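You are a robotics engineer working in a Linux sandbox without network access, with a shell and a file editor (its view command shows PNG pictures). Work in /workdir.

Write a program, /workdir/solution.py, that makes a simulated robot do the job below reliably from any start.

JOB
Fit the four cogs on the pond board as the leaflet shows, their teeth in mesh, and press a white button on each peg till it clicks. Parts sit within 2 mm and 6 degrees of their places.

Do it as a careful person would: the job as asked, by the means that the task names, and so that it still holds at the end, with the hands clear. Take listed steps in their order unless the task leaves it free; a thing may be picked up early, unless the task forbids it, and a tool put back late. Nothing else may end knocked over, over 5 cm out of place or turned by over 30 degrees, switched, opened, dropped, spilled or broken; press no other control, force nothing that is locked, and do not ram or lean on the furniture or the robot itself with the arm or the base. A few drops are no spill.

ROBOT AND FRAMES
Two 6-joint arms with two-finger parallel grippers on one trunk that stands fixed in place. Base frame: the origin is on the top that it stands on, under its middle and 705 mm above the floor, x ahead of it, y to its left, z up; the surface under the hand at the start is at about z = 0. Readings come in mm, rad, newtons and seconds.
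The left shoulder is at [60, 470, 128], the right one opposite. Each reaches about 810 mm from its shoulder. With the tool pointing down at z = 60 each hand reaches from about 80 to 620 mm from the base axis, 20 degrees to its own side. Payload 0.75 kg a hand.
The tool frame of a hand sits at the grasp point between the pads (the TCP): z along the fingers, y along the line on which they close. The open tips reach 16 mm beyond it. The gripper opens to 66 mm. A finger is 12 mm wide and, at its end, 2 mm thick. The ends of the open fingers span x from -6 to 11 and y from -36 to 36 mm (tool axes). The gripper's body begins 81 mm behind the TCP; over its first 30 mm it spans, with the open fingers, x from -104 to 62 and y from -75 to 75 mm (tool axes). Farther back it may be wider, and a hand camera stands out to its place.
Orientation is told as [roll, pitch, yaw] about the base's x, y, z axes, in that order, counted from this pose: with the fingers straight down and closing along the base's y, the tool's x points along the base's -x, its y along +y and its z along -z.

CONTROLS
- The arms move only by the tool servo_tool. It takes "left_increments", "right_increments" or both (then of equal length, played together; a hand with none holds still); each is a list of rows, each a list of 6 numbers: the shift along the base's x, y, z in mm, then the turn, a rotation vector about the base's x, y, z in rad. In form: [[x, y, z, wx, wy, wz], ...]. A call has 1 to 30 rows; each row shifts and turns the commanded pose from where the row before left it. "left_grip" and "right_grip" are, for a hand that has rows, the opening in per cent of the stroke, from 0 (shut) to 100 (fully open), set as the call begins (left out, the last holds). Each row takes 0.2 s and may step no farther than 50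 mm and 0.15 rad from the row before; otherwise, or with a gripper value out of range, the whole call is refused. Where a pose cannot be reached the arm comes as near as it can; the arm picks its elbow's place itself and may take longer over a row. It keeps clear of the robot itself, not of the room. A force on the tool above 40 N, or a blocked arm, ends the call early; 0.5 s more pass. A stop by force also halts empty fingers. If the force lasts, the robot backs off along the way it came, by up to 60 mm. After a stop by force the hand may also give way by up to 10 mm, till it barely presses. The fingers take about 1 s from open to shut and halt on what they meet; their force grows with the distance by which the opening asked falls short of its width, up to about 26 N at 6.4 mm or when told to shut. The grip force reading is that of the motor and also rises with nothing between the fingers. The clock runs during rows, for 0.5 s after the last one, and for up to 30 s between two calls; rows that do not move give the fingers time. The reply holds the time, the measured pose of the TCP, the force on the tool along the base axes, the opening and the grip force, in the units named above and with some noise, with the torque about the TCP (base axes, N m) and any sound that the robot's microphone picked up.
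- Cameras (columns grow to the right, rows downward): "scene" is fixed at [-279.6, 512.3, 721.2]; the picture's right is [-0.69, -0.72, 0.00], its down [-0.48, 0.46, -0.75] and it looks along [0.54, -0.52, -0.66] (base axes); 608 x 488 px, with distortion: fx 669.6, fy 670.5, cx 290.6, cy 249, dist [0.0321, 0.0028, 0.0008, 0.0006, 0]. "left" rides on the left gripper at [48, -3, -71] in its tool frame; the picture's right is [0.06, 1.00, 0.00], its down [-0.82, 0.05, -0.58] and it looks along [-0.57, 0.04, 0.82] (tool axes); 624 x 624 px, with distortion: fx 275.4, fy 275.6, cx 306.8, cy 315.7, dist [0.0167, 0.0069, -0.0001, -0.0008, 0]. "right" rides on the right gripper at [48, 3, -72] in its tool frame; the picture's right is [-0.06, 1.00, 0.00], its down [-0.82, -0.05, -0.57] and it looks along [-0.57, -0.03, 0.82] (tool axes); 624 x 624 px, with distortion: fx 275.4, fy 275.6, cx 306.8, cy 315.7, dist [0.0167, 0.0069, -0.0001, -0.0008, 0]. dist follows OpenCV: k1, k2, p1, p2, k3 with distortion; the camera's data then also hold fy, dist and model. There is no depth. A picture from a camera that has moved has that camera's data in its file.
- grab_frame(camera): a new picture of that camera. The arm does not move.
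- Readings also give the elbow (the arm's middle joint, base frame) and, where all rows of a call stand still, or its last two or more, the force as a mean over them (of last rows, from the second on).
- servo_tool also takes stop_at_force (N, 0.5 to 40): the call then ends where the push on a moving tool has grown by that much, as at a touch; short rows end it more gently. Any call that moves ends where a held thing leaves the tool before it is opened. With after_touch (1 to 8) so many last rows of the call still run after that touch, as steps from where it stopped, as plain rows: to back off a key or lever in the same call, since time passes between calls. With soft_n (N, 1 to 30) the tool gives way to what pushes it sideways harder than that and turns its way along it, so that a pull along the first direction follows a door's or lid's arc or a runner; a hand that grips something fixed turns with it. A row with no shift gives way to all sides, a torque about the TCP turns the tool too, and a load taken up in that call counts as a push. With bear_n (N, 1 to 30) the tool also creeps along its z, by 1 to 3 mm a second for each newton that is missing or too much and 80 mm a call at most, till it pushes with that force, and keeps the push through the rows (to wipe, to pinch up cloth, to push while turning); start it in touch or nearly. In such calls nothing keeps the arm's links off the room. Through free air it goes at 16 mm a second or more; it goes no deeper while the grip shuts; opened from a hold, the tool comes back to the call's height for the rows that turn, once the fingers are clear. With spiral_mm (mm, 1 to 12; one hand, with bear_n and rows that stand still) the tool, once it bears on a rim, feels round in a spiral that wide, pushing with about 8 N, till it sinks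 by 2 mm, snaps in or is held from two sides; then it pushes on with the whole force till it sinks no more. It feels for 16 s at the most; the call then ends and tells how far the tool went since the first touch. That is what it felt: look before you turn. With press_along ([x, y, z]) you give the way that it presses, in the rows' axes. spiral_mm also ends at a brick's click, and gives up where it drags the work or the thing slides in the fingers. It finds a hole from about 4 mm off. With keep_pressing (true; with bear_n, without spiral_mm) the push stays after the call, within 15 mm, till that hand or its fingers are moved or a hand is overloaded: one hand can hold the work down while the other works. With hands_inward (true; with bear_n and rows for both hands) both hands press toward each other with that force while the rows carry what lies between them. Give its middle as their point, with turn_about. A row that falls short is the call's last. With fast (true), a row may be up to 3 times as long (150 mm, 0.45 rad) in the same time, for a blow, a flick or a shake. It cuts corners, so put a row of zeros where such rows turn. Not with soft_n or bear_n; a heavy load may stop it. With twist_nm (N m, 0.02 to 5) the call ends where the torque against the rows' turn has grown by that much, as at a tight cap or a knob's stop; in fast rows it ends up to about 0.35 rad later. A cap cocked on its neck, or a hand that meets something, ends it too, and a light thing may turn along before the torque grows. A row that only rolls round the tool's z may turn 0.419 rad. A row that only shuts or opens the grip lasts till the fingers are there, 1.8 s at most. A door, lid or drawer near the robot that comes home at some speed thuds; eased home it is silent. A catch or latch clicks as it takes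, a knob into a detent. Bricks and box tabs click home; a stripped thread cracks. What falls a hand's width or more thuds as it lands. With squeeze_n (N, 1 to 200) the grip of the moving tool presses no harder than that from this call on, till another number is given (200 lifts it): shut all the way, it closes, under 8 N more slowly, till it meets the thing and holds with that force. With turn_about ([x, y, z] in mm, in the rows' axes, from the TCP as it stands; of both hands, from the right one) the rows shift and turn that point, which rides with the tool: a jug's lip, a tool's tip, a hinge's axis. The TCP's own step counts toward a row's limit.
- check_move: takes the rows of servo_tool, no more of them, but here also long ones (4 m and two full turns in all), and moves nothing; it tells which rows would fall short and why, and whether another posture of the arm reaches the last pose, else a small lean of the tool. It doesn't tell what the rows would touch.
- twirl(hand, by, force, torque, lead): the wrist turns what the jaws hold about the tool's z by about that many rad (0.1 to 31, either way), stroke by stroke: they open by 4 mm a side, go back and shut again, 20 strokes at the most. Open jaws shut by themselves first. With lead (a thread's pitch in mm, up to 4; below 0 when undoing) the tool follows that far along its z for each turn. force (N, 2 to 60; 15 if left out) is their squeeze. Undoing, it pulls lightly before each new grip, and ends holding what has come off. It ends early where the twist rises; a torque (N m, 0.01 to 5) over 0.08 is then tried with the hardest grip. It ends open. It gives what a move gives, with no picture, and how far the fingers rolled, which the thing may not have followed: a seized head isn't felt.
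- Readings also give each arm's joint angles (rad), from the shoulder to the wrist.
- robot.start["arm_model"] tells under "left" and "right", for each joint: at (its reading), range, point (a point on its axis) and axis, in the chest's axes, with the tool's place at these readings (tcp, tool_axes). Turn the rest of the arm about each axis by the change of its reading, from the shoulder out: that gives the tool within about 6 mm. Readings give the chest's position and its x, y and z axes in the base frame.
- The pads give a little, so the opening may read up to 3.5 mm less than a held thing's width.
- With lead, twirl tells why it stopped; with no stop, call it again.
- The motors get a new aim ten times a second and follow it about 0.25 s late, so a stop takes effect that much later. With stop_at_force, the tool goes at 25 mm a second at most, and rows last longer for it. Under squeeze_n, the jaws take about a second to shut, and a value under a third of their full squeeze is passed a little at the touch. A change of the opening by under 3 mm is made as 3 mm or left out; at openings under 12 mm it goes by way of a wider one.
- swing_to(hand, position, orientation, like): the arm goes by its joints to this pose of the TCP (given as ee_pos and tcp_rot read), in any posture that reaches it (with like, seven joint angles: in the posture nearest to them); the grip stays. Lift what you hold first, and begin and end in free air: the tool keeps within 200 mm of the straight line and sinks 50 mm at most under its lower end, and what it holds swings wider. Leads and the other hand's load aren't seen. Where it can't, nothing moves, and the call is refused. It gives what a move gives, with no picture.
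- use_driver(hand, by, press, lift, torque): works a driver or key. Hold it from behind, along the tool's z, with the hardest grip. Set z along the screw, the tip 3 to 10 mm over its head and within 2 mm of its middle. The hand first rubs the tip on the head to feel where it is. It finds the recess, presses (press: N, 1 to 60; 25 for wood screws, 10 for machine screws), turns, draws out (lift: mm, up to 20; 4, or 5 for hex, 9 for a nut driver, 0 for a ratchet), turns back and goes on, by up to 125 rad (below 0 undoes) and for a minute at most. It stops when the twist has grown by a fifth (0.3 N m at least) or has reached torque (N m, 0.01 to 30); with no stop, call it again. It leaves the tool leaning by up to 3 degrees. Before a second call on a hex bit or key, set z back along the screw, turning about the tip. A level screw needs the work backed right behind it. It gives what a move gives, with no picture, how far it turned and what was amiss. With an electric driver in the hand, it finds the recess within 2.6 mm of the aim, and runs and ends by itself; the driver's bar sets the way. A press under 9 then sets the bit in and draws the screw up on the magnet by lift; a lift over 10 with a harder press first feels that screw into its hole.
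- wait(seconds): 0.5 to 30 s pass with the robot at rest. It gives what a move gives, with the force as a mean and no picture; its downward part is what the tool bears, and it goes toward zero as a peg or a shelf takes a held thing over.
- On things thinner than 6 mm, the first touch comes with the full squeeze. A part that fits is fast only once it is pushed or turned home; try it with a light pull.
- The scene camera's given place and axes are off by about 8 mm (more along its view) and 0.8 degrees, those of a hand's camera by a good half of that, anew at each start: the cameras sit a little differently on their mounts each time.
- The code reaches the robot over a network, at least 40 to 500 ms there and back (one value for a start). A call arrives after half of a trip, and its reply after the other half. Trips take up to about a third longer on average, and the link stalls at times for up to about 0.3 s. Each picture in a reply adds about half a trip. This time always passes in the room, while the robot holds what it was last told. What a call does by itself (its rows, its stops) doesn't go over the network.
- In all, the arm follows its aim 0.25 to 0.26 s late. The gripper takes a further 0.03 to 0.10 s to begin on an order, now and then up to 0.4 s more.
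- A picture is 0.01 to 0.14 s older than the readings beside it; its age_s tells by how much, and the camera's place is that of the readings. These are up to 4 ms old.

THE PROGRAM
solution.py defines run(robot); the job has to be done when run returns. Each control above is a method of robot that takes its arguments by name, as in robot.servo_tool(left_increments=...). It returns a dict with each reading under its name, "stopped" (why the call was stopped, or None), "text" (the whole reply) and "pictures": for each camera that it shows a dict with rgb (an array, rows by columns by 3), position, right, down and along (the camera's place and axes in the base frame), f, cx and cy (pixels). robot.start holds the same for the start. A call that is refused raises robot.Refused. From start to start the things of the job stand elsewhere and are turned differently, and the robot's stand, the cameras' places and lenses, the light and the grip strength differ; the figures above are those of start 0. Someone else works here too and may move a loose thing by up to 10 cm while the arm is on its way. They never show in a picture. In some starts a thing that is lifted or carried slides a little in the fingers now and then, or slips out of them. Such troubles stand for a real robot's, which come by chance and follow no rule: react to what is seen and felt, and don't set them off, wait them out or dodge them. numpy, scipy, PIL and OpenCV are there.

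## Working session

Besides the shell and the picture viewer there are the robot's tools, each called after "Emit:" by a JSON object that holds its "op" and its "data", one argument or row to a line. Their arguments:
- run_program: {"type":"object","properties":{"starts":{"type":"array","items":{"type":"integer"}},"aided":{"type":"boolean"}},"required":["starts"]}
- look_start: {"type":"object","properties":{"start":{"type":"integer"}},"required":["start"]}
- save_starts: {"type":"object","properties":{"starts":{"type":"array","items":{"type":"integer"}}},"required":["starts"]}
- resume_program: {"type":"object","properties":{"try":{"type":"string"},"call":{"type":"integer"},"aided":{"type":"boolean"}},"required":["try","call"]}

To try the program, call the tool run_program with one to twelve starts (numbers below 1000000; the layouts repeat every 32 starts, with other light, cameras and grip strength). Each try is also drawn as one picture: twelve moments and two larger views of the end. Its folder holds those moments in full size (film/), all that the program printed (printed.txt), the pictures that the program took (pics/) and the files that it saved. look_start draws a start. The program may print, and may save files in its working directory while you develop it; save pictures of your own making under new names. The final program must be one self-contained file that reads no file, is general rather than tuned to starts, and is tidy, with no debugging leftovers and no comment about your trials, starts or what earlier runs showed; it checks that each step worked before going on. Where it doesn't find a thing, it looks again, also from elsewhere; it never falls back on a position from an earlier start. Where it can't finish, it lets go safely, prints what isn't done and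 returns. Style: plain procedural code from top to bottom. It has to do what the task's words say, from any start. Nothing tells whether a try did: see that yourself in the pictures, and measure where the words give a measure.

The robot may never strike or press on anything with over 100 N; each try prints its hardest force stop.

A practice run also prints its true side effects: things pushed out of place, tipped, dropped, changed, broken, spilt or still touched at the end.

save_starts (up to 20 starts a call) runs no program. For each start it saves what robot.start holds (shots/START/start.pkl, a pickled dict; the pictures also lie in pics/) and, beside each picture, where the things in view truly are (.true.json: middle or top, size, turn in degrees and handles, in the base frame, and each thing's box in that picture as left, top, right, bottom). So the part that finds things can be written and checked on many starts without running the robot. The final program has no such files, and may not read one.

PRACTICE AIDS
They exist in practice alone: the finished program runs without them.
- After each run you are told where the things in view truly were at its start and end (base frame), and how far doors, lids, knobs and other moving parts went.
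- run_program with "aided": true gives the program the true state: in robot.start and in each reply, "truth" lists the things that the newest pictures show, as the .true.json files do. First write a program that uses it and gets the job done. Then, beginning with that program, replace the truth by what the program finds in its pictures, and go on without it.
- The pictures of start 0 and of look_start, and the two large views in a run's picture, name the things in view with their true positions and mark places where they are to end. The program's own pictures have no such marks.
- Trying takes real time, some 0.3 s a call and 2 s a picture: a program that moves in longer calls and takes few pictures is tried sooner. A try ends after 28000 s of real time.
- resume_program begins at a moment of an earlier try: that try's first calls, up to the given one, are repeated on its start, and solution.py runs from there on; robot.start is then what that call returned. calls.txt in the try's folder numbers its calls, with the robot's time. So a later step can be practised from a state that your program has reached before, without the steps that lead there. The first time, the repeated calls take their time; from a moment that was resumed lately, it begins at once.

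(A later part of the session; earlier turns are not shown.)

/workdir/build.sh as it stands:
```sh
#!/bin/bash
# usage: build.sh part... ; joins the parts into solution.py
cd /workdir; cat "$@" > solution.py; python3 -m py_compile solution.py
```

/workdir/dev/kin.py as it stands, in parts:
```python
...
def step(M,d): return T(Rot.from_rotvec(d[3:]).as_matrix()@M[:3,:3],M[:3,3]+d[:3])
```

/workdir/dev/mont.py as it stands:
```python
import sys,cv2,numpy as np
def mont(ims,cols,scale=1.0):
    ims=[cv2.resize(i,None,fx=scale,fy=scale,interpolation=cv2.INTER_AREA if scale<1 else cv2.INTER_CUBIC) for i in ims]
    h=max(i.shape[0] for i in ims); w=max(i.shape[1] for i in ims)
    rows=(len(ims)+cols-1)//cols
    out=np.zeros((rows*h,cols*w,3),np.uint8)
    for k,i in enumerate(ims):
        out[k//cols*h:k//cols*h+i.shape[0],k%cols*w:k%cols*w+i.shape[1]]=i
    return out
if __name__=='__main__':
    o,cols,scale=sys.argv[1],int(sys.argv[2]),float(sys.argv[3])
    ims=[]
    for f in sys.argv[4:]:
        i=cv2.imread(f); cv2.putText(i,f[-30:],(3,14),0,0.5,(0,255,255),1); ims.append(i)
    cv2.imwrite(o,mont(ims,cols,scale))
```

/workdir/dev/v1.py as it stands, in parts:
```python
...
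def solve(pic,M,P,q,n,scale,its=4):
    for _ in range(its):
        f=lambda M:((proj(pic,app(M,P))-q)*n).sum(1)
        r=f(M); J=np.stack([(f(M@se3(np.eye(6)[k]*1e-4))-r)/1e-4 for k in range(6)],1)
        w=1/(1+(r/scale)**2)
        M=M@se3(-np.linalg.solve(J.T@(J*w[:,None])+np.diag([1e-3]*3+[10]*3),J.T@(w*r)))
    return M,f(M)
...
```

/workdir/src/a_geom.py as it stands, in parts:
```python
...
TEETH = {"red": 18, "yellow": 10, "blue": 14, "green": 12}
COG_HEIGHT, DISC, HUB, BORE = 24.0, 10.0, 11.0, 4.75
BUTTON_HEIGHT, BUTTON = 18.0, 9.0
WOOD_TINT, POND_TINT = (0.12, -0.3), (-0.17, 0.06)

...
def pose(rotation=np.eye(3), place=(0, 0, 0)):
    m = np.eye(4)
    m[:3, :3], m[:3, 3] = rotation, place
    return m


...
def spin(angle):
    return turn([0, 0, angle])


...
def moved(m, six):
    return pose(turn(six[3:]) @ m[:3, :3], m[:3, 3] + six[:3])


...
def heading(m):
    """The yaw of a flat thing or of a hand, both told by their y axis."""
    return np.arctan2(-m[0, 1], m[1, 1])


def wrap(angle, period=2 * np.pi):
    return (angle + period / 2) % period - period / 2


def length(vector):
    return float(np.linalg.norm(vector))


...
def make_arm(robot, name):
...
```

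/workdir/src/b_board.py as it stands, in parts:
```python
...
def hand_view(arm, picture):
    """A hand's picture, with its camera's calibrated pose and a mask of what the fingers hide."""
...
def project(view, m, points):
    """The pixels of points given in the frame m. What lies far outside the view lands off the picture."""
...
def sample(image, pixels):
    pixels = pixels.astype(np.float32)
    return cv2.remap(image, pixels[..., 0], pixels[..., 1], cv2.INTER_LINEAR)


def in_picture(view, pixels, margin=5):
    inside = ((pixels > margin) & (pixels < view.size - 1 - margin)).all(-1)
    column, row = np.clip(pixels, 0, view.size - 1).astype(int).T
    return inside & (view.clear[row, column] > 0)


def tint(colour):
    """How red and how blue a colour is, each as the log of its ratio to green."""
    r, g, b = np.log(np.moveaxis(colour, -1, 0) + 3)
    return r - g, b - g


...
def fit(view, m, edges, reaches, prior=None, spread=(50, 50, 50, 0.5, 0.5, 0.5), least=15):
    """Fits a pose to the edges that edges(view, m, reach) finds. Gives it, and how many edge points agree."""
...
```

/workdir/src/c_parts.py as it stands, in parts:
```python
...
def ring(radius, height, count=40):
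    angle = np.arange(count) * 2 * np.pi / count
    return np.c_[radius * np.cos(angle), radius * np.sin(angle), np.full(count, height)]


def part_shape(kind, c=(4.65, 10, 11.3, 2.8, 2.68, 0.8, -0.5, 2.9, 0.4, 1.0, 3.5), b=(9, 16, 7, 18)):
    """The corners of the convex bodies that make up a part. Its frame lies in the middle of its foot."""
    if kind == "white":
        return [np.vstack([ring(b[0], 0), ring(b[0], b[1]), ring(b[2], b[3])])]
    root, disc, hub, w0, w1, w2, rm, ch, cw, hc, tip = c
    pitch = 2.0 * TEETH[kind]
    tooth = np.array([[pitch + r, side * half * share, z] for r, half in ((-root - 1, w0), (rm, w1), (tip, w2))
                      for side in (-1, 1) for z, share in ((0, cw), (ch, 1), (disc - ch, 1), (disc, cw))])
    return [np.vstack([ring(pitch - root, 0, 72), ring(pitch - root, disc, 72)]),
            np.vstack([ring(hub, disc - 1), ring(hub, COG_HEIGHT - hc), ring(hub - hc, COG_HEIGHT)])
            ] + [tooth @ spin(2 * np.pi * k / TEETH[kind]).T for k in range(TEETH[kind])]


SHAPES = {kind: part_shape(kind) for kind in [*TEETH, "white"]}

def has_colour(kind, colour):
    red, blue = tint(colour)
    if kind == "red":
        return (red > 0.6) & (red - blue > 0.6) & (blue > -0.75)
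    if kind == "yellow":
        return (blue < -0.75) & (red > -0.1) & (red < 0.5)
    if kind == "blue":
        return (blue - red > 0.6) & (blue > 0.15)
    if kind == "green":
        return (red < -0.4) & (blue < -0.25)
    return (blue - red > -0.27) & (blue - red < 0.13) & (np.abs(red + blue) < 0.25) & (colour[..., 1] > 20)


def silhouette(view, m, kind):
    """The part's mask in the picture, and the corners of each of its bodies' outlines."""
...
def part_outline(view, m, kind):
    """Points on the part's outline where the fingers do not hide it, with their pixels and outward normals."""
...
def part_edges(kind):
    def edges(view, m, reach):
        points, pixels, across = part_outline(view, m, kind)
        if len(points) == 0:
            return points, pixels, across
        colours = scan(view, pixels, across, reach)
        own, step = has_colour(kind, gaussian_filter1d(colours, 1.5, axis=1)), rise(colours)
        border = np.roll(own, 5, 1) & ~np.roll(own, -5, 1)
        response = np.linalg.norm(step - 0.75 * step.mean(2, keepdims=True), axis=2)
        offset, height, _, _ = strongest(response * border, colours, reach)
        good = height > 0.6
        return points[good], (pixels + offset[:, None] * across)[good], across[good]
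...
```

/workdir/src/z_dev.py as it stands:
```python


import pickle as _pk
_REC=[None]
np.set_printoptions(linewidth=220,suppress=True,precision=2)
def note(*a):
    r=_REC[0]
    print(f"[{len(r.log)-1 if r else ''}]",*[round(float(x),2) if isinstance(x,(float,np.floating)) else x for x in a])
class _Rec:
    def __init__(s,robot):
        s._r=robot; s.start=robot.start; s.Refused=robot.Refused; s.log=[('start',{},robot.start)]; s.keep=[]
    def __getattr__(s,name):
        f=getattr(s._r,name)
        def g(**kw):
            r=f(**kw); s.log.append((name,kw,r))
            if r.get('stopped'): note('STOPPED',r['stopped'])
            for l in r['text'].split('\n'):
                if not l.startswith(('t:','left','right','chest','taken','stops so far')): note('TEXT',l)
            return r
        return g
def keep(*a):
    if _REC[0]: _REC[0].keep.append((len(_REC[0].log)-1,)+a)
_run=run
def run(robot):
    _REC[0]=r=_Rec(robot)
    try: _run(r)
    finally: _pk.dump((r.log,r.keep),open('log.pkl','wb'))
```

View /workdir/view/a.png

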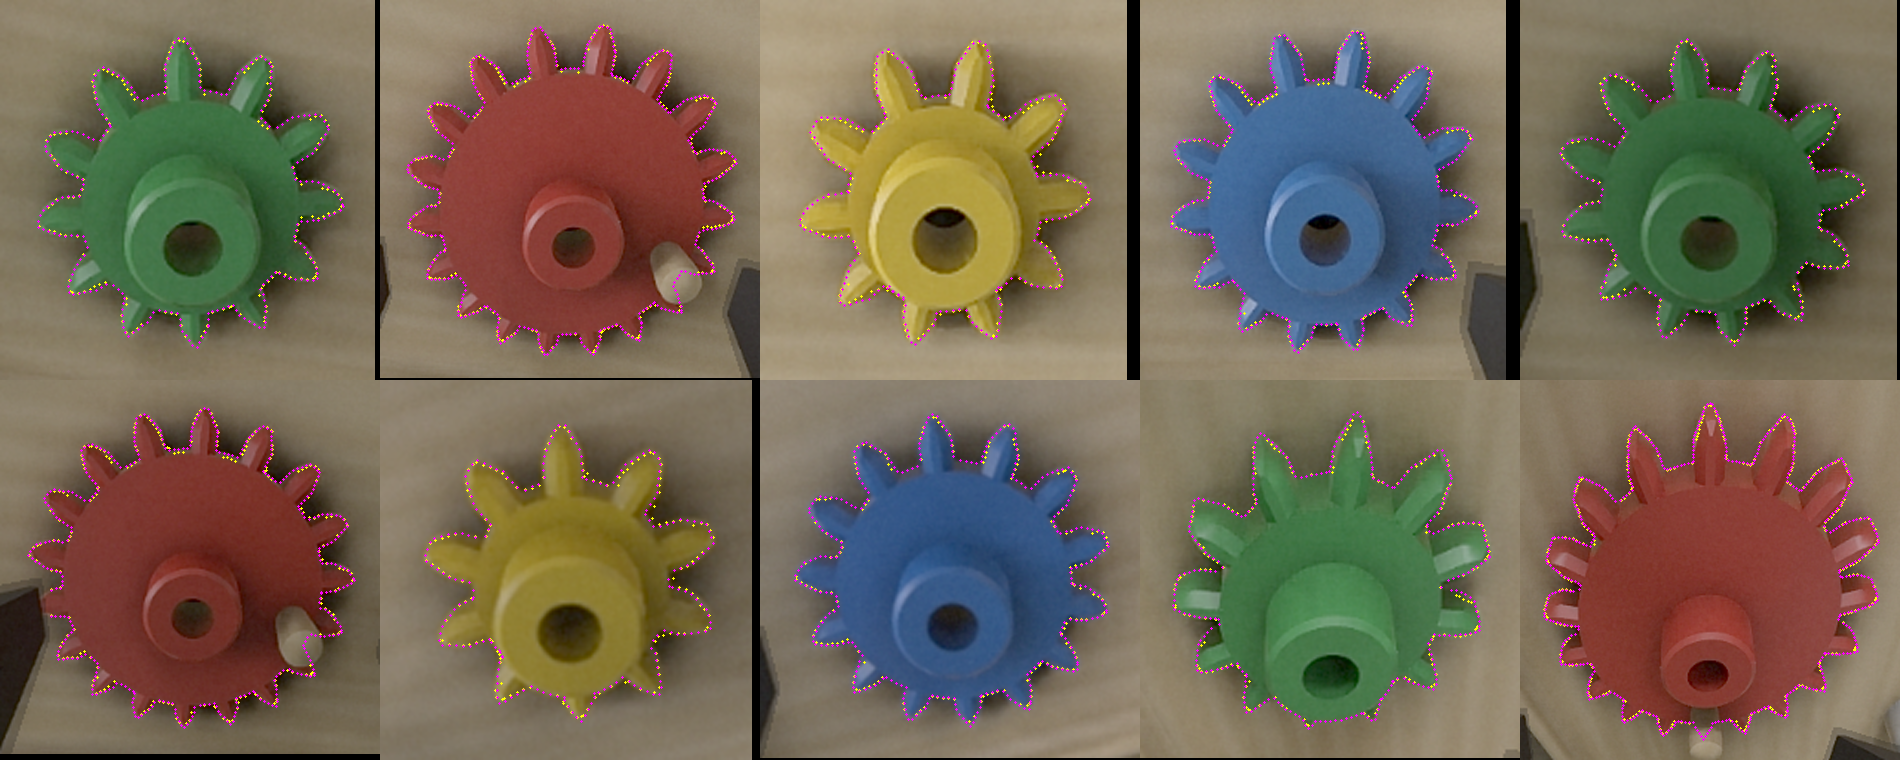

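```bash
cd /workdir && python3 - <<'E'
s=open('src/c_parts.py').read()
a=s.index('def part_shape'); b=s.index('SHAPES =')
s=s[:a]+'''def part_shape(kind):
    """The corners of the convex bodies that make up a part. Its frame lies in the middle of its foot."""
    if kind == "white":
        return [np.vstack([ring(9.1, 0), ring(9.1, 12.3), ring(5.8, 15.5), ring(2.5, 18)])]
    pitch = 2.0 * TEETH[kind]
    tooth = np.array([[pitch + out, side * half * share, z]
                      for out, half in ((-5.3, 2.85), (-0.25, 2.76), (3.5, 0.78))
                      for side in (-1, 1) for z, share in ((0, 0.32), (1.83, 1), (7.2, 1), (9, 0.32))])
    disc = np.vstack([ring(pitch - 4.35, 0, 72), ring(pitch - 4.35, 9, 72)])
    hub = np.vstack([ring(10.8, 8), ring(10.8, 23), ring(9.8, 24)])
    return [disc, hub] + [tooth @ spin(2 * np.pi * k / TEETH[kind]).T for k in range(TEETH[kind])]


'''+s[b:]
s+='''

def fit_part(view, kind, m, reaches, spread):
    """Fits a part near m. Gives its pose and the share of its outline that the picture bears out."""
    m, agreeing = fit(view, m, part_edges(kind), reaches, spread=spread, least=10)
    return m, agreeing / max(len(part_outline(view, m, kind)[0]), 30)


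def ground_point(view, pixel, height):
    """The point at this height that the pixel shows, or None."""
    picture = view.picture
    ray = view.camera[:3, :3] @ [*((pixel - [picture["cx"], picture["cy"]]) / picture["f"]), 1]
    return view.camera[:3, 3] + ray * (height - view.camera[2, 3]) / ray[2] if ray[2] < -0.2 else None


def centre_on(view, kind, m, blob):
    """Slides a part along the top till its outline covers the blob."""
    for _ in range(3):
        mask = silhouette(view, m, kind)[0] & view.clear
        if not mask.any():
            break
        slope = project(view, pose(place=m[:3, 3]), np.eye(3)[:2]) - project(view, m, np.zeros(3))
        shift = np.argwhere(blob).mean(0) - np.argwhere(mask).mean(0)
        m = moved(m, np.r_[np.linalg.solve(slope.T, shift[::-1]), np.zeros(4)])
    mask = silhouette(view, m, kind)[0] & view.clear
    return m, (mask & blob).sum() / (mask | blob).sum()


def turn_to_crank(view, m):
    """Turns the red cog's frame by whole teeth, so that its x axis points at the crank."""
    turns = [m @ pose(spin(2 * np.pi * k / TEETH["red"])) for k in range(TEETH["red"])]
    crank = np.vstack([ring(2.5, z, 8) + [CRANK, 0, 0] for z in (12, 16, 20, 24)])
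    pixels = np.array([project(view, turned, crank) for turned in turns])
    pale = ~has_colour("red", sample(view.rgb, pixels)) & in_picture(view, pixels.reshape(-1, 2)).reshape(-1, 32)
    return turns[pale.sum(1).argmax()]


def find_parts(view, kind):
    """All parts of this kind that stand upright in the picture, as (share borne out, pose)."""
    mask = has_colour(kind, cv2.GaussianBlur(view.rgb, (0, 0), 1.2)).astype(np.uint8) & view.clear
    mask = cv2.morphologyEx(mask, cv2.MORPH_OPEN, np.ones((3, 3)))
    count, labels, stats, centres = cv2.connectedComponentsWithStats(mask)
    results = []
    for k in np.flatnonzero(stats[1:, cv2.CC_STAT_AREA] > 60) + 1:
        place = ground_point(view, centres[k], 14.0)
        if place is None or not (60 < place[0] < 500 and abs(place[1]) < 640):
            continue
        m, overlap = centre_on(view, kind, pose(place=[*place[:2], 6]), (labels == k).astype(np.uint8))
        if overlap < 0.4:
            continue
        if kind == "white":
            m, share = fit_part(view, kind, m, (8, 5, 3, 2, 2), (20, 20, 5, 0.002, 0.002, 0.002))
        else:
            turns = [m @ pose(spin(2 * np.pi * step / 4 / TEETH[kind])) for step in range(4)]
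            fits = [fit_part(view, kind, turned, (6, 4, 3), (20, 20, 20, 0.03, 0.03, 1)) for turned in turns]
            m = max(fits, key=lambda result: result[1])[0]
            m, share = fit_part(view, kind, m, (4, 3, 2, 2), (20, 20, 20, 0.03, 0.03, 1))
        results.append((share, turn_to_crank(view, m) if kind == "red" else m, overlap))
    return results
'''
open('src/c_parts.py','w').write(s)
s=open('src/a_geom.py').read()
s=s.replace('COG_HEIGHT, DISC, HUB, BORE = 24.0, 10.0, 11.0, 4.75\nBUTTON_HEIGHT, BUTTON = 18.0, 9.0\n','CRANK = 26.0\n')
open('src/a_geom.py','w').write(s)
E
./build.sh src/a_geom.py src/b_board.py src/c_parts.py src/x_exp3.py src/z_dev.py
cat > dev/t2.py <<'E'
import sys,pickle,json,time; sys.path[:0]=['.','dev']
from solution import *
R={}
for s in range(32):
    st=pickle.load(open(f'shots/{s}/start.pkl','rb'))
    T=sum([json.load(open(f'shots/{s}/pics/000_{c}.true.json'))['things'] for c in('scene','left','right')],[])
    for h in('left','right'):
        arm=make_arm(SimpleNamespace(start=st),h); v=hand_view(arm,st['pictures'][h]); t0=time.time()
        for kind in SHAPES:
            name='peg button' if kind=='white' else kind+' cog'; tr=[t for t in T if t['name']==name]
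            for sh,m,ov in find_parts(v,kind):
                d=min(length(m[:2,3]-t['centre'][:2]) for t in tr); ok=d<45
                R.setdefault((kind,ok),[]).append((sh,ov,m[2,3]))
                if not ok and sh>.3: print(s,h,kind,'FALSE',round(sh,2),round(ov,2),m[:3,3])
                if ok and sh<.5: print(s,h,kind,'weak',round(sh,2),round(ov,2),m[:3,3],project(v,m,[0,0,0]))
                if ok and kind=='red' and abs(wrap(heading(m)-np.radians(tr[0]['yaw'])))>.15: print(s,h,'crank',np.degrees(heading(m)),tr[0]['yaw'])
print(time.time()-t0)
for k,v in sorted(R.items()): v=np.array(v); print(k,len(v),*[np.percentile(v[:,j],[0,10,50,90,100]) for j in range(3)])
E
python3 dev/t2.py
```

```text
0 left green FALSE 0.33 0.63 [478.53 178.64  32.65]
0 left white FALSE 0.53 0.65 [248.09 -97.08   6.54]
0 left white FALSE 0.43 0.43 [252.11   0.88  -2.41]
0 left white FALSE 0.43 0.51 [270.97  57.38  -0.33]
0 left white FALSE 0.41 0.5 [321.8  50.9   1.3]
0 left white FALSE 0.41 0.55 [321.38 106.15   3.79]
0 left white FALSE 0.3 0.58 [331.28 563.76   2.31]
0 right white FALSE 0.37 0.79 [232.01   6.36   5.24]
0 right white FALSE 0.53 0.44 [252.25  69.31 -15.53]
0 right white FALSE 0.4 0.44 [304.47  53.8   -5.43]
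1 left white FALSE 0.38 0.42 [276.82  10.28  -5.13]
1 left white FALSE 0.37 0.43 [282.69  94.54  -3.38]
1 left white FALSE 0.42 0.58 [285.57 547.48   6.99]
1 right white FALSE 0.44 0.48 [318.91  57.71  -3.19]
1 right white FALSE 0.64 0.42 [322.24 -12.32 -12.98]
2 left white FALSE 0.3 0.73 [282.92  43.78   6.17]
2 right white FALSE 0.43 0.49 [303.69  66.44   1.99]
2 right white FALSE 0.41 0.41 [311.01 149.3    2.05]
2 right white FALSE 0.38 0.47 [341.56  99.23   1.63]
2 right white FALSE 0.46 0.53 [345.08  30.74   1.3 ]
3 left white FALSE 0.49 0.45 [274.33  24.83   0.22]
3 left white FALSE 0.44 0.41 [311.64 -14.83  -1.23]
3 left white FALSE 0.45 0.45 [362.71  21.78   1.25]
3 left white FALSE 0.37 0.68 [368.01 595.82   6.22]
3 right white FALSE 0.61 0.47 [247.7   10.63  -7.44]
3 right white FALSE 0.44 0.47 [281.35  58.16 -15.03]
3 right white FALSE 0.45 0.51 [318.23  18.53  -4.45]
3 right white FALSE 0.42 0.46 [367.95  51.74   1.  ]
4 left white FALSE 0.51 0.42 [368.54  85.67  -4.05]
4 right white FALSE 0.51 0.63 [369.59  -3.49   4.58]
4 right white FALSE 0.5 0.62 [406.66 -45.6    4.11]
5 left white FALSE 0.5 0.71 [172.77  36.92   5.45]
5 left white FALSE 0.39 0.51 [226.56  62.77  -1.01]
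5 left white FALSE 0.39 0.46 [259.12  21.72   0.83]
5 left white FALSE 0.39 0.53 [298.52  63.     1.31]
5 left white FALSE 0.37 0.46 [401.72 101.03   6.04]
5 right white FALSE 0.4 0.43 [260.98  63.63 -10.26]
6 left white FALSE 0.63 0.54 [168.57  51.55   2.9 ]
6 left white FALSE 0.47 0.56 [230.18  53.84   1.4 ]
6 left white FALSE 0.45 0.47 [241.59   3.3    3.84]
6 right white FALSE 0.61 0.51 [247.07  81.54   3.05]
6 right white FALSE 0.53 0.5 [262.89  33.47  -8.43]
6 right white FALSE 0.46 0.46 [316.29  57.66  -1.45]
7 left white FALSE 0.65 0.5 [312.03 -36.47 -11.68]
7 left white FALSE 0.44 0.41 [353.54   7.07  -4.49]
7 right blue FALSE 0.3 0.78 [ 307.88 -361.26   12.72]
7 right white FALSE 0.41 0.44 [283.58  49.02  -8.98]
7 right white FALSE 0.46 0.48 [312.33   4.88  -4.49]
7 right white FALSE 0.41 0.44 [355.89  43.87  -6.74]
8 right white FALSE 0.39 0.47 [341.63  31.17   4.  ]
8 right white FALSE 0.37 0.49 [368.02 -18.71  -2.17]
9 left white FALSE 0.45 0.48 [320.09  89.35  -4.02]
9 left white FALSE 0.39 0.46 [355.78  42.45  -1.05]
9 left white FALSE 0.36 0.65 [364.62 537.87   8.51]
9 right white FALSE 0.46 0.43 [316.06 121.34  -1.92]
9 right white FALSE 0.48 0.46 [320.05  31.8   -5.97]
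9 right white FALSE 0.41 0.46 [354.89  70.54  -1.36]
9 right white FALSE 0.43 0.45 [367.24  -1.89  -0.11]
10 left white FALSE 0.37 0.67 [220.84 -87.09   6.44]
10 left white FALSE 0.39 0.48 [270.87  22.16  -1.  ]
10 left white FALSE 0.59 0.55 [275.11 106.85  -2.66]
10 left white FALSE 0.33 0.54 [307.33  58.33   0.89]
10 left white FALSE 0.36 0.44 [313.16  -9.65   1.62]
10 left white FALSE 0.37 0.72 [428.09 610.4    6.17]
10 right white weak 0.19 0.66 [ 240.6  -198.65  -13.27] [128.8   32.51]
10 right white FALSE 0.52 0.46 [276.36  49.36  -7.18]
10 right white FALSE 0.46 0.46 [317.55  84.79  -4.6 ]
10 right white FALSE 0.59 0.49 [321.04   9.68  -2.83]
11 left white FALSE 0.37 0.48 [315.7  110.81   0.79]
11 left white FALSE 0.53 0.67 [332.29 578.55   5.42]
11 left white FALSE 0.31 0.67 [371.79 -73.46   0.92]
12 left white FALSE 0.4 0.56 [359.57 501.49   8.31]
12 left white FALSE 0.5 0.69 [479.37 412.61   6.09]
12 right white FALSE 0.42 0.46 [312.72  29.44  -4.49]
12 right white FALSE 0.38 0.42 [347.04  66.29  -0.97]
12 right white FALSE 0.4 0.5 [359.25  -3.18  -3.16]
13 left white FALSE 0.4 0.46 [325.94 110.43  -3.32]
13 left white FALSE 0.38 0.44 [362.07  66.63  -1.86]
14 left green FALSE 0.44 0.67 [479.11 196.51  26.66]
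15 left blue weak 0.33 0.6 [ 336.39 -188.31    0.6 ] [-14.86 182.92]
15 left white FALSE 0.48 0.48 [200.38  53.34  -2.78]
15 left white FALSE 0.44 0.57 [258.75  73.65   4.84]
15 left white FALSE 0.47 0.51 [282.04  28.24   3.98]
15 left white FALSE 0.39 0.49 [328.07  60.31   4.15]
15 right white FALSE 0.46 0.43 [273.27  49.26  -9.48]
15 right white FALSE 0.38 0.4 [318.99  80.99  -3.1 ]
16 left blue weak 0.43 0.62 [ 363.44 -118.16    1.67] [-11.73 192.73]
16 left white FALSE 0.42 0.44 [341.48  78.04   2.67]
16 left white FALSE 0.36 0.54 [348.51 160.02   5.  ]
16 left white FALSE 0.37 0.42 [382.12  44.45   3.5 ]
16 left white FALSE 0.51 0.48 [378.62 112.19   5.25]
16 right green weak 0.47 0.46 [337.27 317.49 -12.8 ] [644.29 219.92]
16 right white FALSE 0.4 0.41 [322.02  73.28  -0.79]
16 right white FALSE 0.35 0.42 [359.25  34.34   4.37]
17 right white FALSE 0.68 0.51 [237.48  29.33   3.06]
17 right white FALSE 0.51 0.44 [283.14   3.41 -11.33]
18 left yellow weak 0.0 0.48 [ 253.26 -125.2    -1.28] [-12.54  99.33]
18 left blue weak 0.39 0.67 [ 346.81 -186.31  -13.53] [ -7.77 193.36]
18 left white FALSE 0.37 0.57 [230.38 -91.62   5.62]
18 left white FALSE 0.33 0.49 [283.93  49.09   4.12]
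18 left white FALSE 0.34 0.5 [331.47  32.99   4.33]
18 left white FALSE 0.31 0.46 [359.82  82.83   6.09]
18 right white FALSE 0.51 0.45 [245.17  31.05  -6.65]
18 right white FALSE 0.47 0.46 [252.13  91.81  -7.98]
18 right white FALSE 0.52 0.44 [305.01  73.92  -2.39]
18 right white FALSE 0.45 0.42 [332.41 132.71  -2.32]
19 left white FALSE 0.38 0.43 [250.7   63.9   -5.86]
19 right white FALSE 0.52 0.47 [277.44  87.59  -2.98]
19 right white FALSE 0.47 0.41 [315.56 134.16  -4.01]
20 left white FALSE 0.4 0.53 [236.89 -83.44   6.42]
20 left white FALSE 0.41 0.48 [302.72  27.17  -1.08]
20 left white FALSE 0.63 0.51 [320.65 107.61  -6.79]
20 left white FALSE 0.41 0.42 [339.45 -11.16   0.35]
20 left white FALSE 0.36 0.52 [344.1   56.1    0.45]
20 right white FALSE 0.5 0.48 [282.34  30.49  -6.87]
20 right white FALSE 0.47 0.43 [324.12  63.56  -2.25]
20 right white FALSE 0.54 0.58 [326.1  -10.44  -0.89]
21 left white weak 0.0 0.78 [228.73 305.58   9.61] [436.35 -12.23]
21 left white FALSE 0.32 0.42 [288.57  17.98 -13.14]
21 right white weak 0.11 0.42 [ 229.85 -199.57    6.02] [179.93  30.59]
21 right white FALSE 0.43 0.6 [251.34  30.3    6.78]
21 right white FALSE 0.46 0.6 [296.13  75.11  -6.54]
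22 left white FALSE 0.44 0.42 [252.94  14.57   1.98]
22 left white FALSE 0.36 0.42 [299.72  55.39   3.89]
22 left white FALSE 0.45 0.42 [337.84  21.38   4.36]
22 left white FALSE 0.53 0.44 [366.03  69.     3.11]
22 right white weak 0.41 0.79 [ 240.37 -211.13   -8.53] [142.78  43.09]
23 left yellow weak 0.3 0.51 [ 286.66 -128.26    7.61] [-18.89 123.4 ]
23 left blue weak 0.0 0.51 [ 377.27 -186.86    2.43] [-18.63 217.79]
23 left white FALSE 0.44 0.63 [265.02 -94.48   6.43]
23 left white FALSE 0.46 0.41 [331.61  99.4   -1.29]
23 left white FALSE 0.33 0.43 [363.16  50.28   2.41]
23 left white FALSE 0.4 0.84 [357.15 545.67   6.35]
23 right red FALSE 0.33 0.65 [ 484.18 -381.2   -19.17]
23 right white FALSE 0.49 0.45 [305.34  35.73   2.28]
23 right white FALSE 0.39 0.44 [347.54  73.86  -4.44]
23 right white FALSE 0.51 0.45 [350.59  -2.    -3.32]
24 left white FALSE 0.43 0.47 [335.45  84.72   4.4 ]
24 left white FALSE 0.46 0.44 [345.47 149.75   4.71]
24 right white FALSE 0.42 0.41 [299.18 135.03  -0.65]
25 right white FALSE 0.49 0.48 [339.32  31.44  -4.75]
25 right white FALSE 0.43 0.44 [351.75 120.24  -1.51]
25 right white FALSE 0.41 0.44 [381.56  64.85  -3.18]
25 right white FALSE 0.47 0.46 [380.51  -9.67  -0.84]
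26 left white FALSE 0.34 0.45 [213.88  10.92   3.14]
26 left white FALSE 0.34 0.42 [240.16  90.57   4.26]
26 left white FALSE 0.36 0.43 [258.99  34.28   3.19]
26 right white FALSE 0.75 0.41 [235.88 -17.58  -1.54]
26 right white FALSE 0.51 0.4 [244.83  56.64  -8.74]
28 left white FALSE 0.43 0.45 [314.71 109.     2.36]
28 left white FALSE 0.32 0.43 [345.82  62.88   4.82]
28 right white FALSE 0.47 0.57 [318.62  22.96  -1.65]
28 right white FALSE 0.41 0.5 [357.43  57.44  -1.9 ]
28 right white FALSE 0.64 0.6 [362.49 -12.61  -7.77]
29 left white FALSE 0.38 0.42 [270.58  17.03  -0.05]
29 left white FALSE 0.36 0.42 [312.25  58.73   3.41]
29 left white FALSE 0.43 0.53 [327.97 529.02   7.26]
29 left white FALSE 0.31 0.4 [353.16  29.59   4.21]
29 left white FALSE 0.47 0.47 [380.96  75.66  -0.75]
29 right white FALSE 0.45 0.46 [276.38  17.8   -6.9 ]
29 right white FALSE 0.39 0.47 [318.32  60.92  -3.79]
29 right white FALSE 0.41 0.48 [361.12  32.3   -0.47]
29 right white FALSE 0.35 0.41 [384.47  81.88  -0.7 ]
30 left blue weak 0.0 0.54 [ 334.56 -167.77   -1.95] [-18.1  181.53]
30 left white FALSE 0.4 0.71 [232.43 -82.2    7.39]
30 left white FALSE 0.44 0.5 [247.14  46.66  -0.02]
30 left white FALSE 0.35 0.51 [329.03  28.73   2.53]
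30 left white FALSE 0.39 0.54 [373.12  64.86   3.35]
30 left white FALSE 0.45 0.72 [345.42 556.45   3.17]
30 right white FALSE 0.45 0.47 [343.13  30.46  -3.3 ]
30 right white FALSE 0.42 0.46 [384.94  68.23  -1.21]
31 left green FALSE 0.37 0.67 [478.68 194.05  21.59]
31 left white FALSE 0.5 0.44 [348.83  -2.51  -5.37]
31 right white FALSE 0.44 0.4 [268.17  57.41 -10.17]
31 right white FALSE 0.46 0.44 [293.98   6.05  -2.62]
31 right white FALSE 0.35 0.41 [339.51  37.76   2.48]
0.4817173480987549
('blue', False) 23 [0.   0.   0.17 0.25 0.3 ] [0.41 0.45 0.7  0.85 0.85] [-31.13 -24.23   0.71  15.36  31.53]
('blue', True) 39 [0.   0.42 0.74 0.79 0.85] [0.51 0.64 0.71 0.77 0.84] [-13.53  -4.33   1.28   4.96  13.09]
('green', False) 38 [0.   0.   0.12 0.25 0.44] [0.54 0.57 0.61 0.66 0.67] [ 6.    6.   27.21 58.93 71.59]
('green', True) 35 [0.47 0.63 0.77 0.86 0.89] [0.46 0.64 0.69 0.75 0.81] [-13.62  -8.27   0.42   7.23  13.32]
('red', False) 9 [0.   0.08 0.23 0.3  0.33] [0.48 0.51 0.6  0.66 0.66] [-33.33 -32.42 -16.3   10.41  28.04]
('red', True) 32 [0.71 0.75 0.78 0.83 0.85] [0.79 0.82 0.87 0.9  0.91] [-6.69 -3.2   3.8   9.5  16.62]
('white', False) 227 [0.   0.   0.39 0.51 0.75] [0.4  0.42 0.48 0.67 0.91] [-15.53  -5.9    3.05   6.56  25.36]
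('white', True) 109 [0.   0.58 0.94 1.   1.  ] [0.42 0.73 0.93 0.97 0.99] [-13.27  -2.18   3.03   8.07  15.48]
('yellow', False) 1 [0.29 0.29 0.29 0.29 0.29] [0.64 0.64 0.64 0.64 0.64] [1.17 1.17 1.17 1.17 1.17]
('yellow', True) 35 [0.   0.6  0.71 0.79 0.84] [0.48 0.62 0.66 0.73 0.84] [-4.79 -1.47  3.54 11.96 20.44]
```

```bash
cd /workdir && cat > dev/t3.py <<'E'
import sys,pickle,json,time; sys.path[:0]=['.','dev']
from solution import *
from mont import mont
ims=[];R=[]
for s in range(32):
    st=pickle.load(open(f'shots/{s}/start.pkl','rb'))
    for h in('left','right'):
        arm=make_arm(SimpleNamespace(start=st),h); v=hand_view(arm,st['pictures'][h])
        F=find_parts(v,'white')
        for t in json.load(open(f'shots/{s}/pics/000_{h}.true.json'))['things']:
            if t['name']!='peg button': continue
            c=project(v,np.eye(4),t['centre'])
            sc=max([f[0]*f[2] for f in F if length(f[1][:2,3]-t['centre'][:2])<35],default=0)
            R.append(sc)
            if sc<.6:
                im=cv2.getRectSubPix(v.rgb,(120,120),tuple(map(float,c))); mk=has_colour('white',cv2.GaussianBlur(im,(0,0),1.2))
                im=np.clip(im[...,::-1]*1.3,0,255).astype(np.uint8); im=np.hstack([im,np.where(mk[...,None],(255,0,255),im).astype(np.uint8)]); im=cv2.resize(im,None,fx=1.5,fy=1.5); cv2.putText(im,f'{s} {h} {sc:.2f}',(3,14),0,.5,(0,255,255)); ims.append(im)
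print(len(R),len(ims)); cv2.imwrite('view/a.png',mont(ims,5))
E
python3 dev/t3.py
```

```text
254 175
```

View /workdir/view/a.png

```text
read_image /workdir/view/a.png failed: ret.returncode=1, ret.stderr=b'convert: the picture is 1800x6300 pixels; each side may be at most 4096\n'
```

```bash
cd /workdir && sed -i "s/^            sc=max/            if not in_picture(v,c[None],-15)[0] or length(t['centre']-v.camera[:3,3])>430: continue\n            sc=max/; s/mont(ims,5)/mont(ims[:40],5)/" dev/t3.py && python3 dev/t3.py
```

```text
111 32
```

View /workdir/view/a.png

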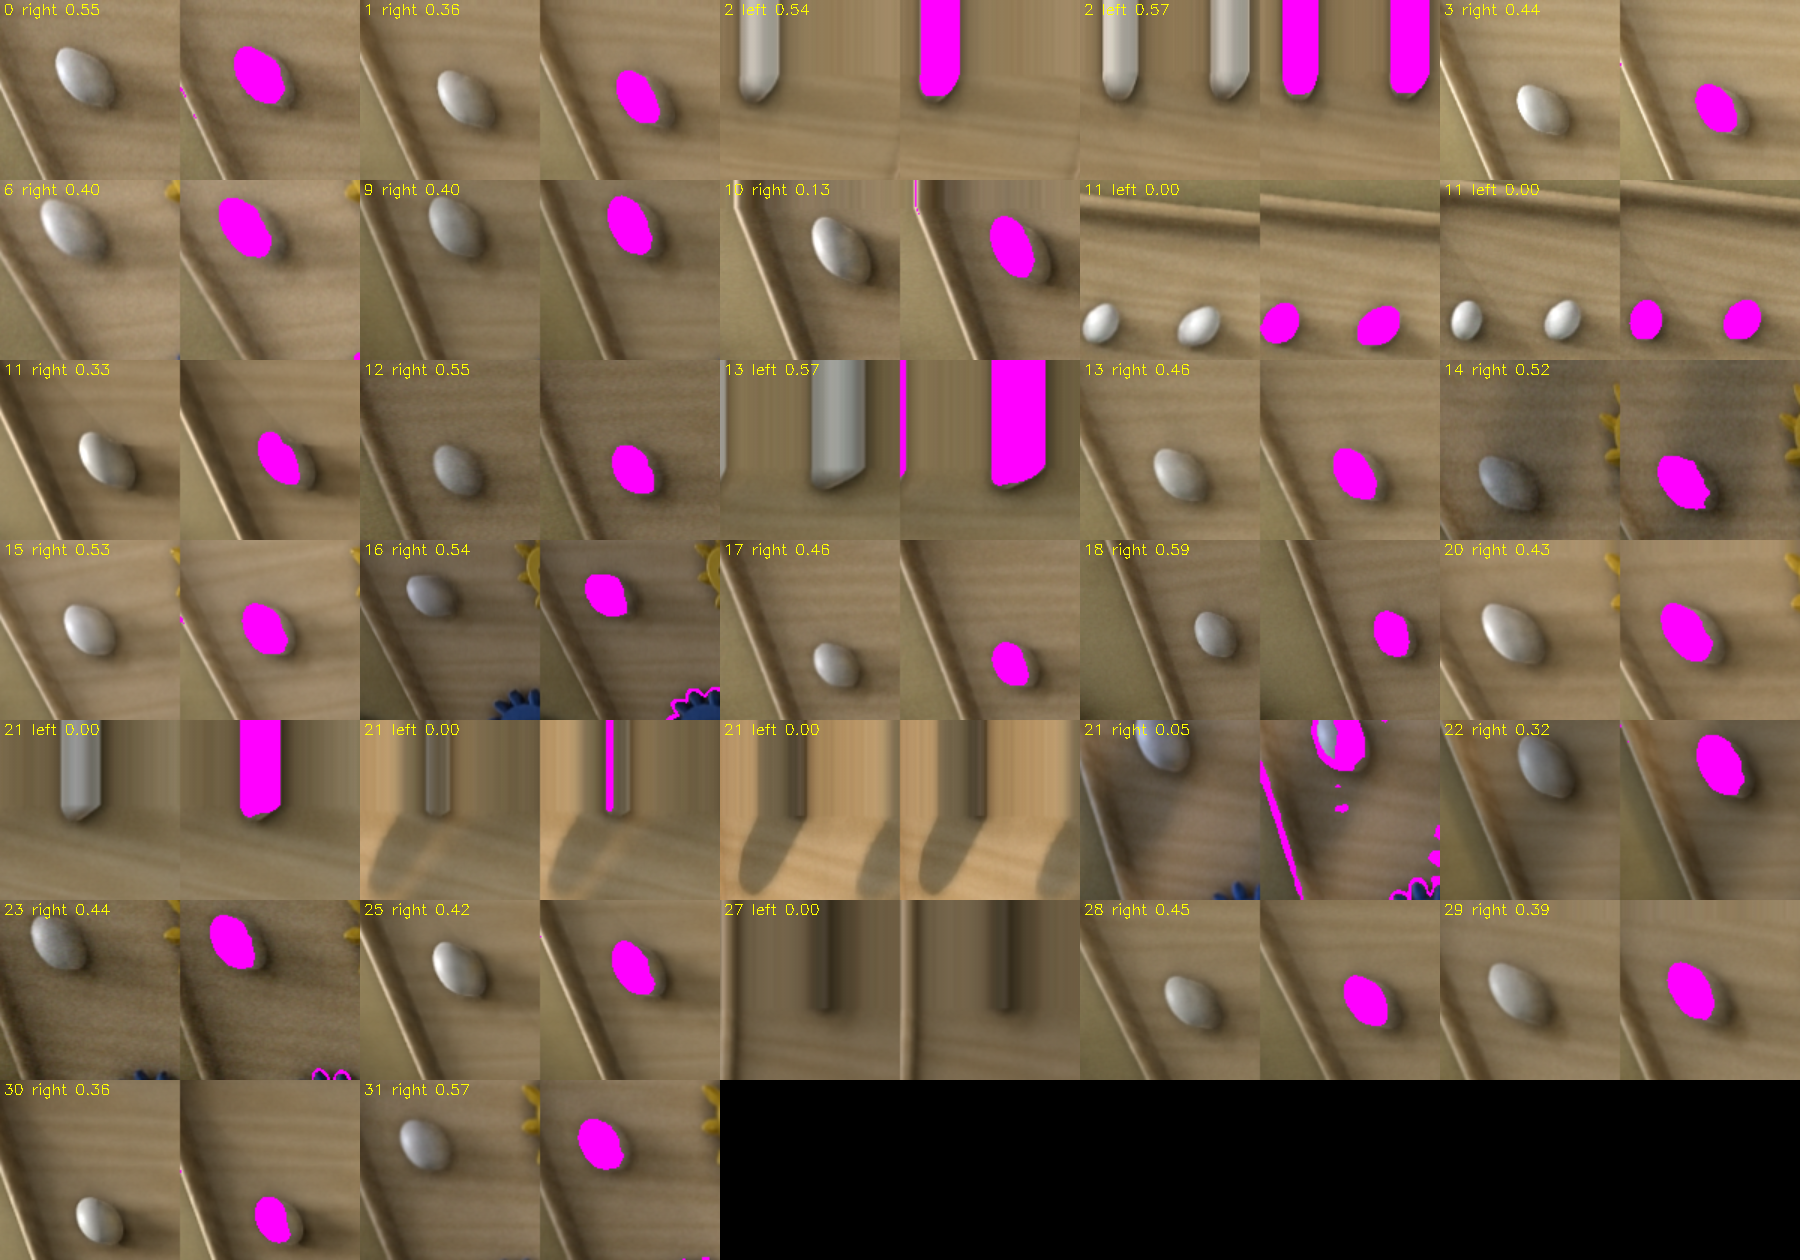

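```bash
cd /workdir && python3 - <<'E'
s=open('src/c_parts.py').read()
s=s.replace('''    return (blue - red > -0.27) & (blue - red < 0.13) & (np.abs(red + blue) < 0.25) & (colour[..., 1] > 20)
''','''    return (blue - red > -0.55) & (blue - red < 0.3) & (np.abs(red + blue) < 0.4) & (colour[..., 1] > 15)


def colour_mask(view, kind):
    """The pixels of a part's colour. White is what is clearly less warm than the wood around it."""
    colours = cv2.GaussianBlur(view.rgb, (0, 0), 1.2)
    mask = has_colour(kind, colours)
    if kind == "white":
        red, blue = tint(colours)
        cool = np.clip(128 + 100 * (blue - red), 0, 255).astype(np.uint8)
        around = np.minimum(cv2.medianBlur(cool, 151), 100)
        mask &= (cool > around + 14) & (red > -0.09)
    return cv2.morphologyEx(mask.astype(np.uint8) & view.clear, cv2.MORPH_OPEN, np.ones((3, 3)))
''')
s=s.replace('''        border = np.roll(own, 5, 1) & ~np.roll(own, -5, 1)
        response = np.linalg.norm(step - 0.75 * step.mean(2, keepdims=True), axis=2)
''','''        border = np.roll(own, 5, 1) & (kind == "white" or ~np.roll(own, -5, 1))
        response = np.linalg.norm(step - 0.7 * step.mean(2, keepdims=True), axis=2)
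''')
s=s.replace('''    mask = has_colour(kind, cv2.GaussianBlur(view.rgb, (0, 0), 1.2)).astype(np.uint8) & view.clear
    mask = cv2.morphologyEx(mask, cv2.MORPH_OPEN, np.ones((3, 3)))
    count, labels, stats, centres = cv2.connectedComponentsWithStats(mask)
''','''    count, labels, stats, centres = cv2.connectedComponentsWithStats(colour_mask(view, kind))
''')
s=s.replace("(8, 5, 3, 2, 2), (20, 20, 5, 0.002, 0.002, 0.002))","(5, 4, 3, 2, 2), (20, 20, 0.7, 0.001, 0.001, 0.001))")
open('src/c_parts.py','w').write(s)
E
./build.sh src/a_geom.py src/b_board.py src/c_parts.py src/x_exp3.py src/z_dev.py
sed -i "s/mk=has_colour('white',cv2.GaussianBlur(im,(0,0),1.2))/mk=cv2.getRectSubPix(colour_mask(v,'white')*255,(120,120),tuple(map(float,c)))>127/; s/c\[None\],-15/c[None],25/; s/sc<.6/sc<.7/" dev/t3.py; python3 dev/t3.py
sed -i 's/if not ok and sh>.3/if not ok and (sh*ov>.45 if kind=="white" else sh>.4)/; s/if ok and sh<.5/if 0/' dev/t2.py; python3 dev/t2.py
```

```text
94 22
14 left green FALSE 0.48 0.67 [478.89 196.41  26.92]
23 left white FALSE 0.7 0.88 [357.4  546.35   6.  ]
0.5222353935241699
('blue', False) 23 [0.   0.   0.18 0.24 0.26] [0.41 0.45 0.7  0.85 0.85] [-25.12 -24.08   2.24  16.32  61.39]
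('blue', True) 39 [0.   0.4  0.73 0.78 0.84] [0.51 0.64 0.71 0.77 0.84] [-13.56  -4.06   1.51   6.18  12.72]
('green', False) 38 [0.   0.   0.12 0.23 0.48] [0.54 0.57 0.61 0.66 0.67] [ 6.    6.   28.19 57.05 64.5 ]
('green', True) 35 [0.4  0.62 0.78 0.84 0.86] [0.46 0.64 0.69 0.75 0.81] [-13.48  -8.27   0.54   7.48  13.29]
('red', False) 9 [0.   0.11 0.23 0.28 0.33] [0.48 0.51 0.6  0.66 0.66] [-34.21 -30.05 -13.53  11.9   35.5 ]
('red', True) 32 [0.71 0.73 0.78 0.82 0.86] [0.79 0.82 0.87 0.9  0.91] [-6.7  -3.18  3.83  9.38 16.58]
('white', False) 98 [0.   0.   0.3  0.47 0.7 ] [0.4  0.41 0.55 0.74 0.88] [5.95 5.98 6.   6.05 6.13]
('white', True) 109 [0.29 0.69 0.91 1.   1.  ] [0.68 0.78 0.93 0.97 0.99] [4.55 5.22 5.75 6.14 7.13]
('yellow', False) 1 [0.29 0.29 0.29 0.29 0.29] [0.64 0.64 0.64 0.64 0.64] [2.21 2.21 2.21 2.21 2.21]
('yellow', True) 35 [0.   0.61 0.7  0.79 0.84] [0.48 0.62 0.66 0.73 0.84] [-4.72 -1.43  3.34 12.04 20.43]
```

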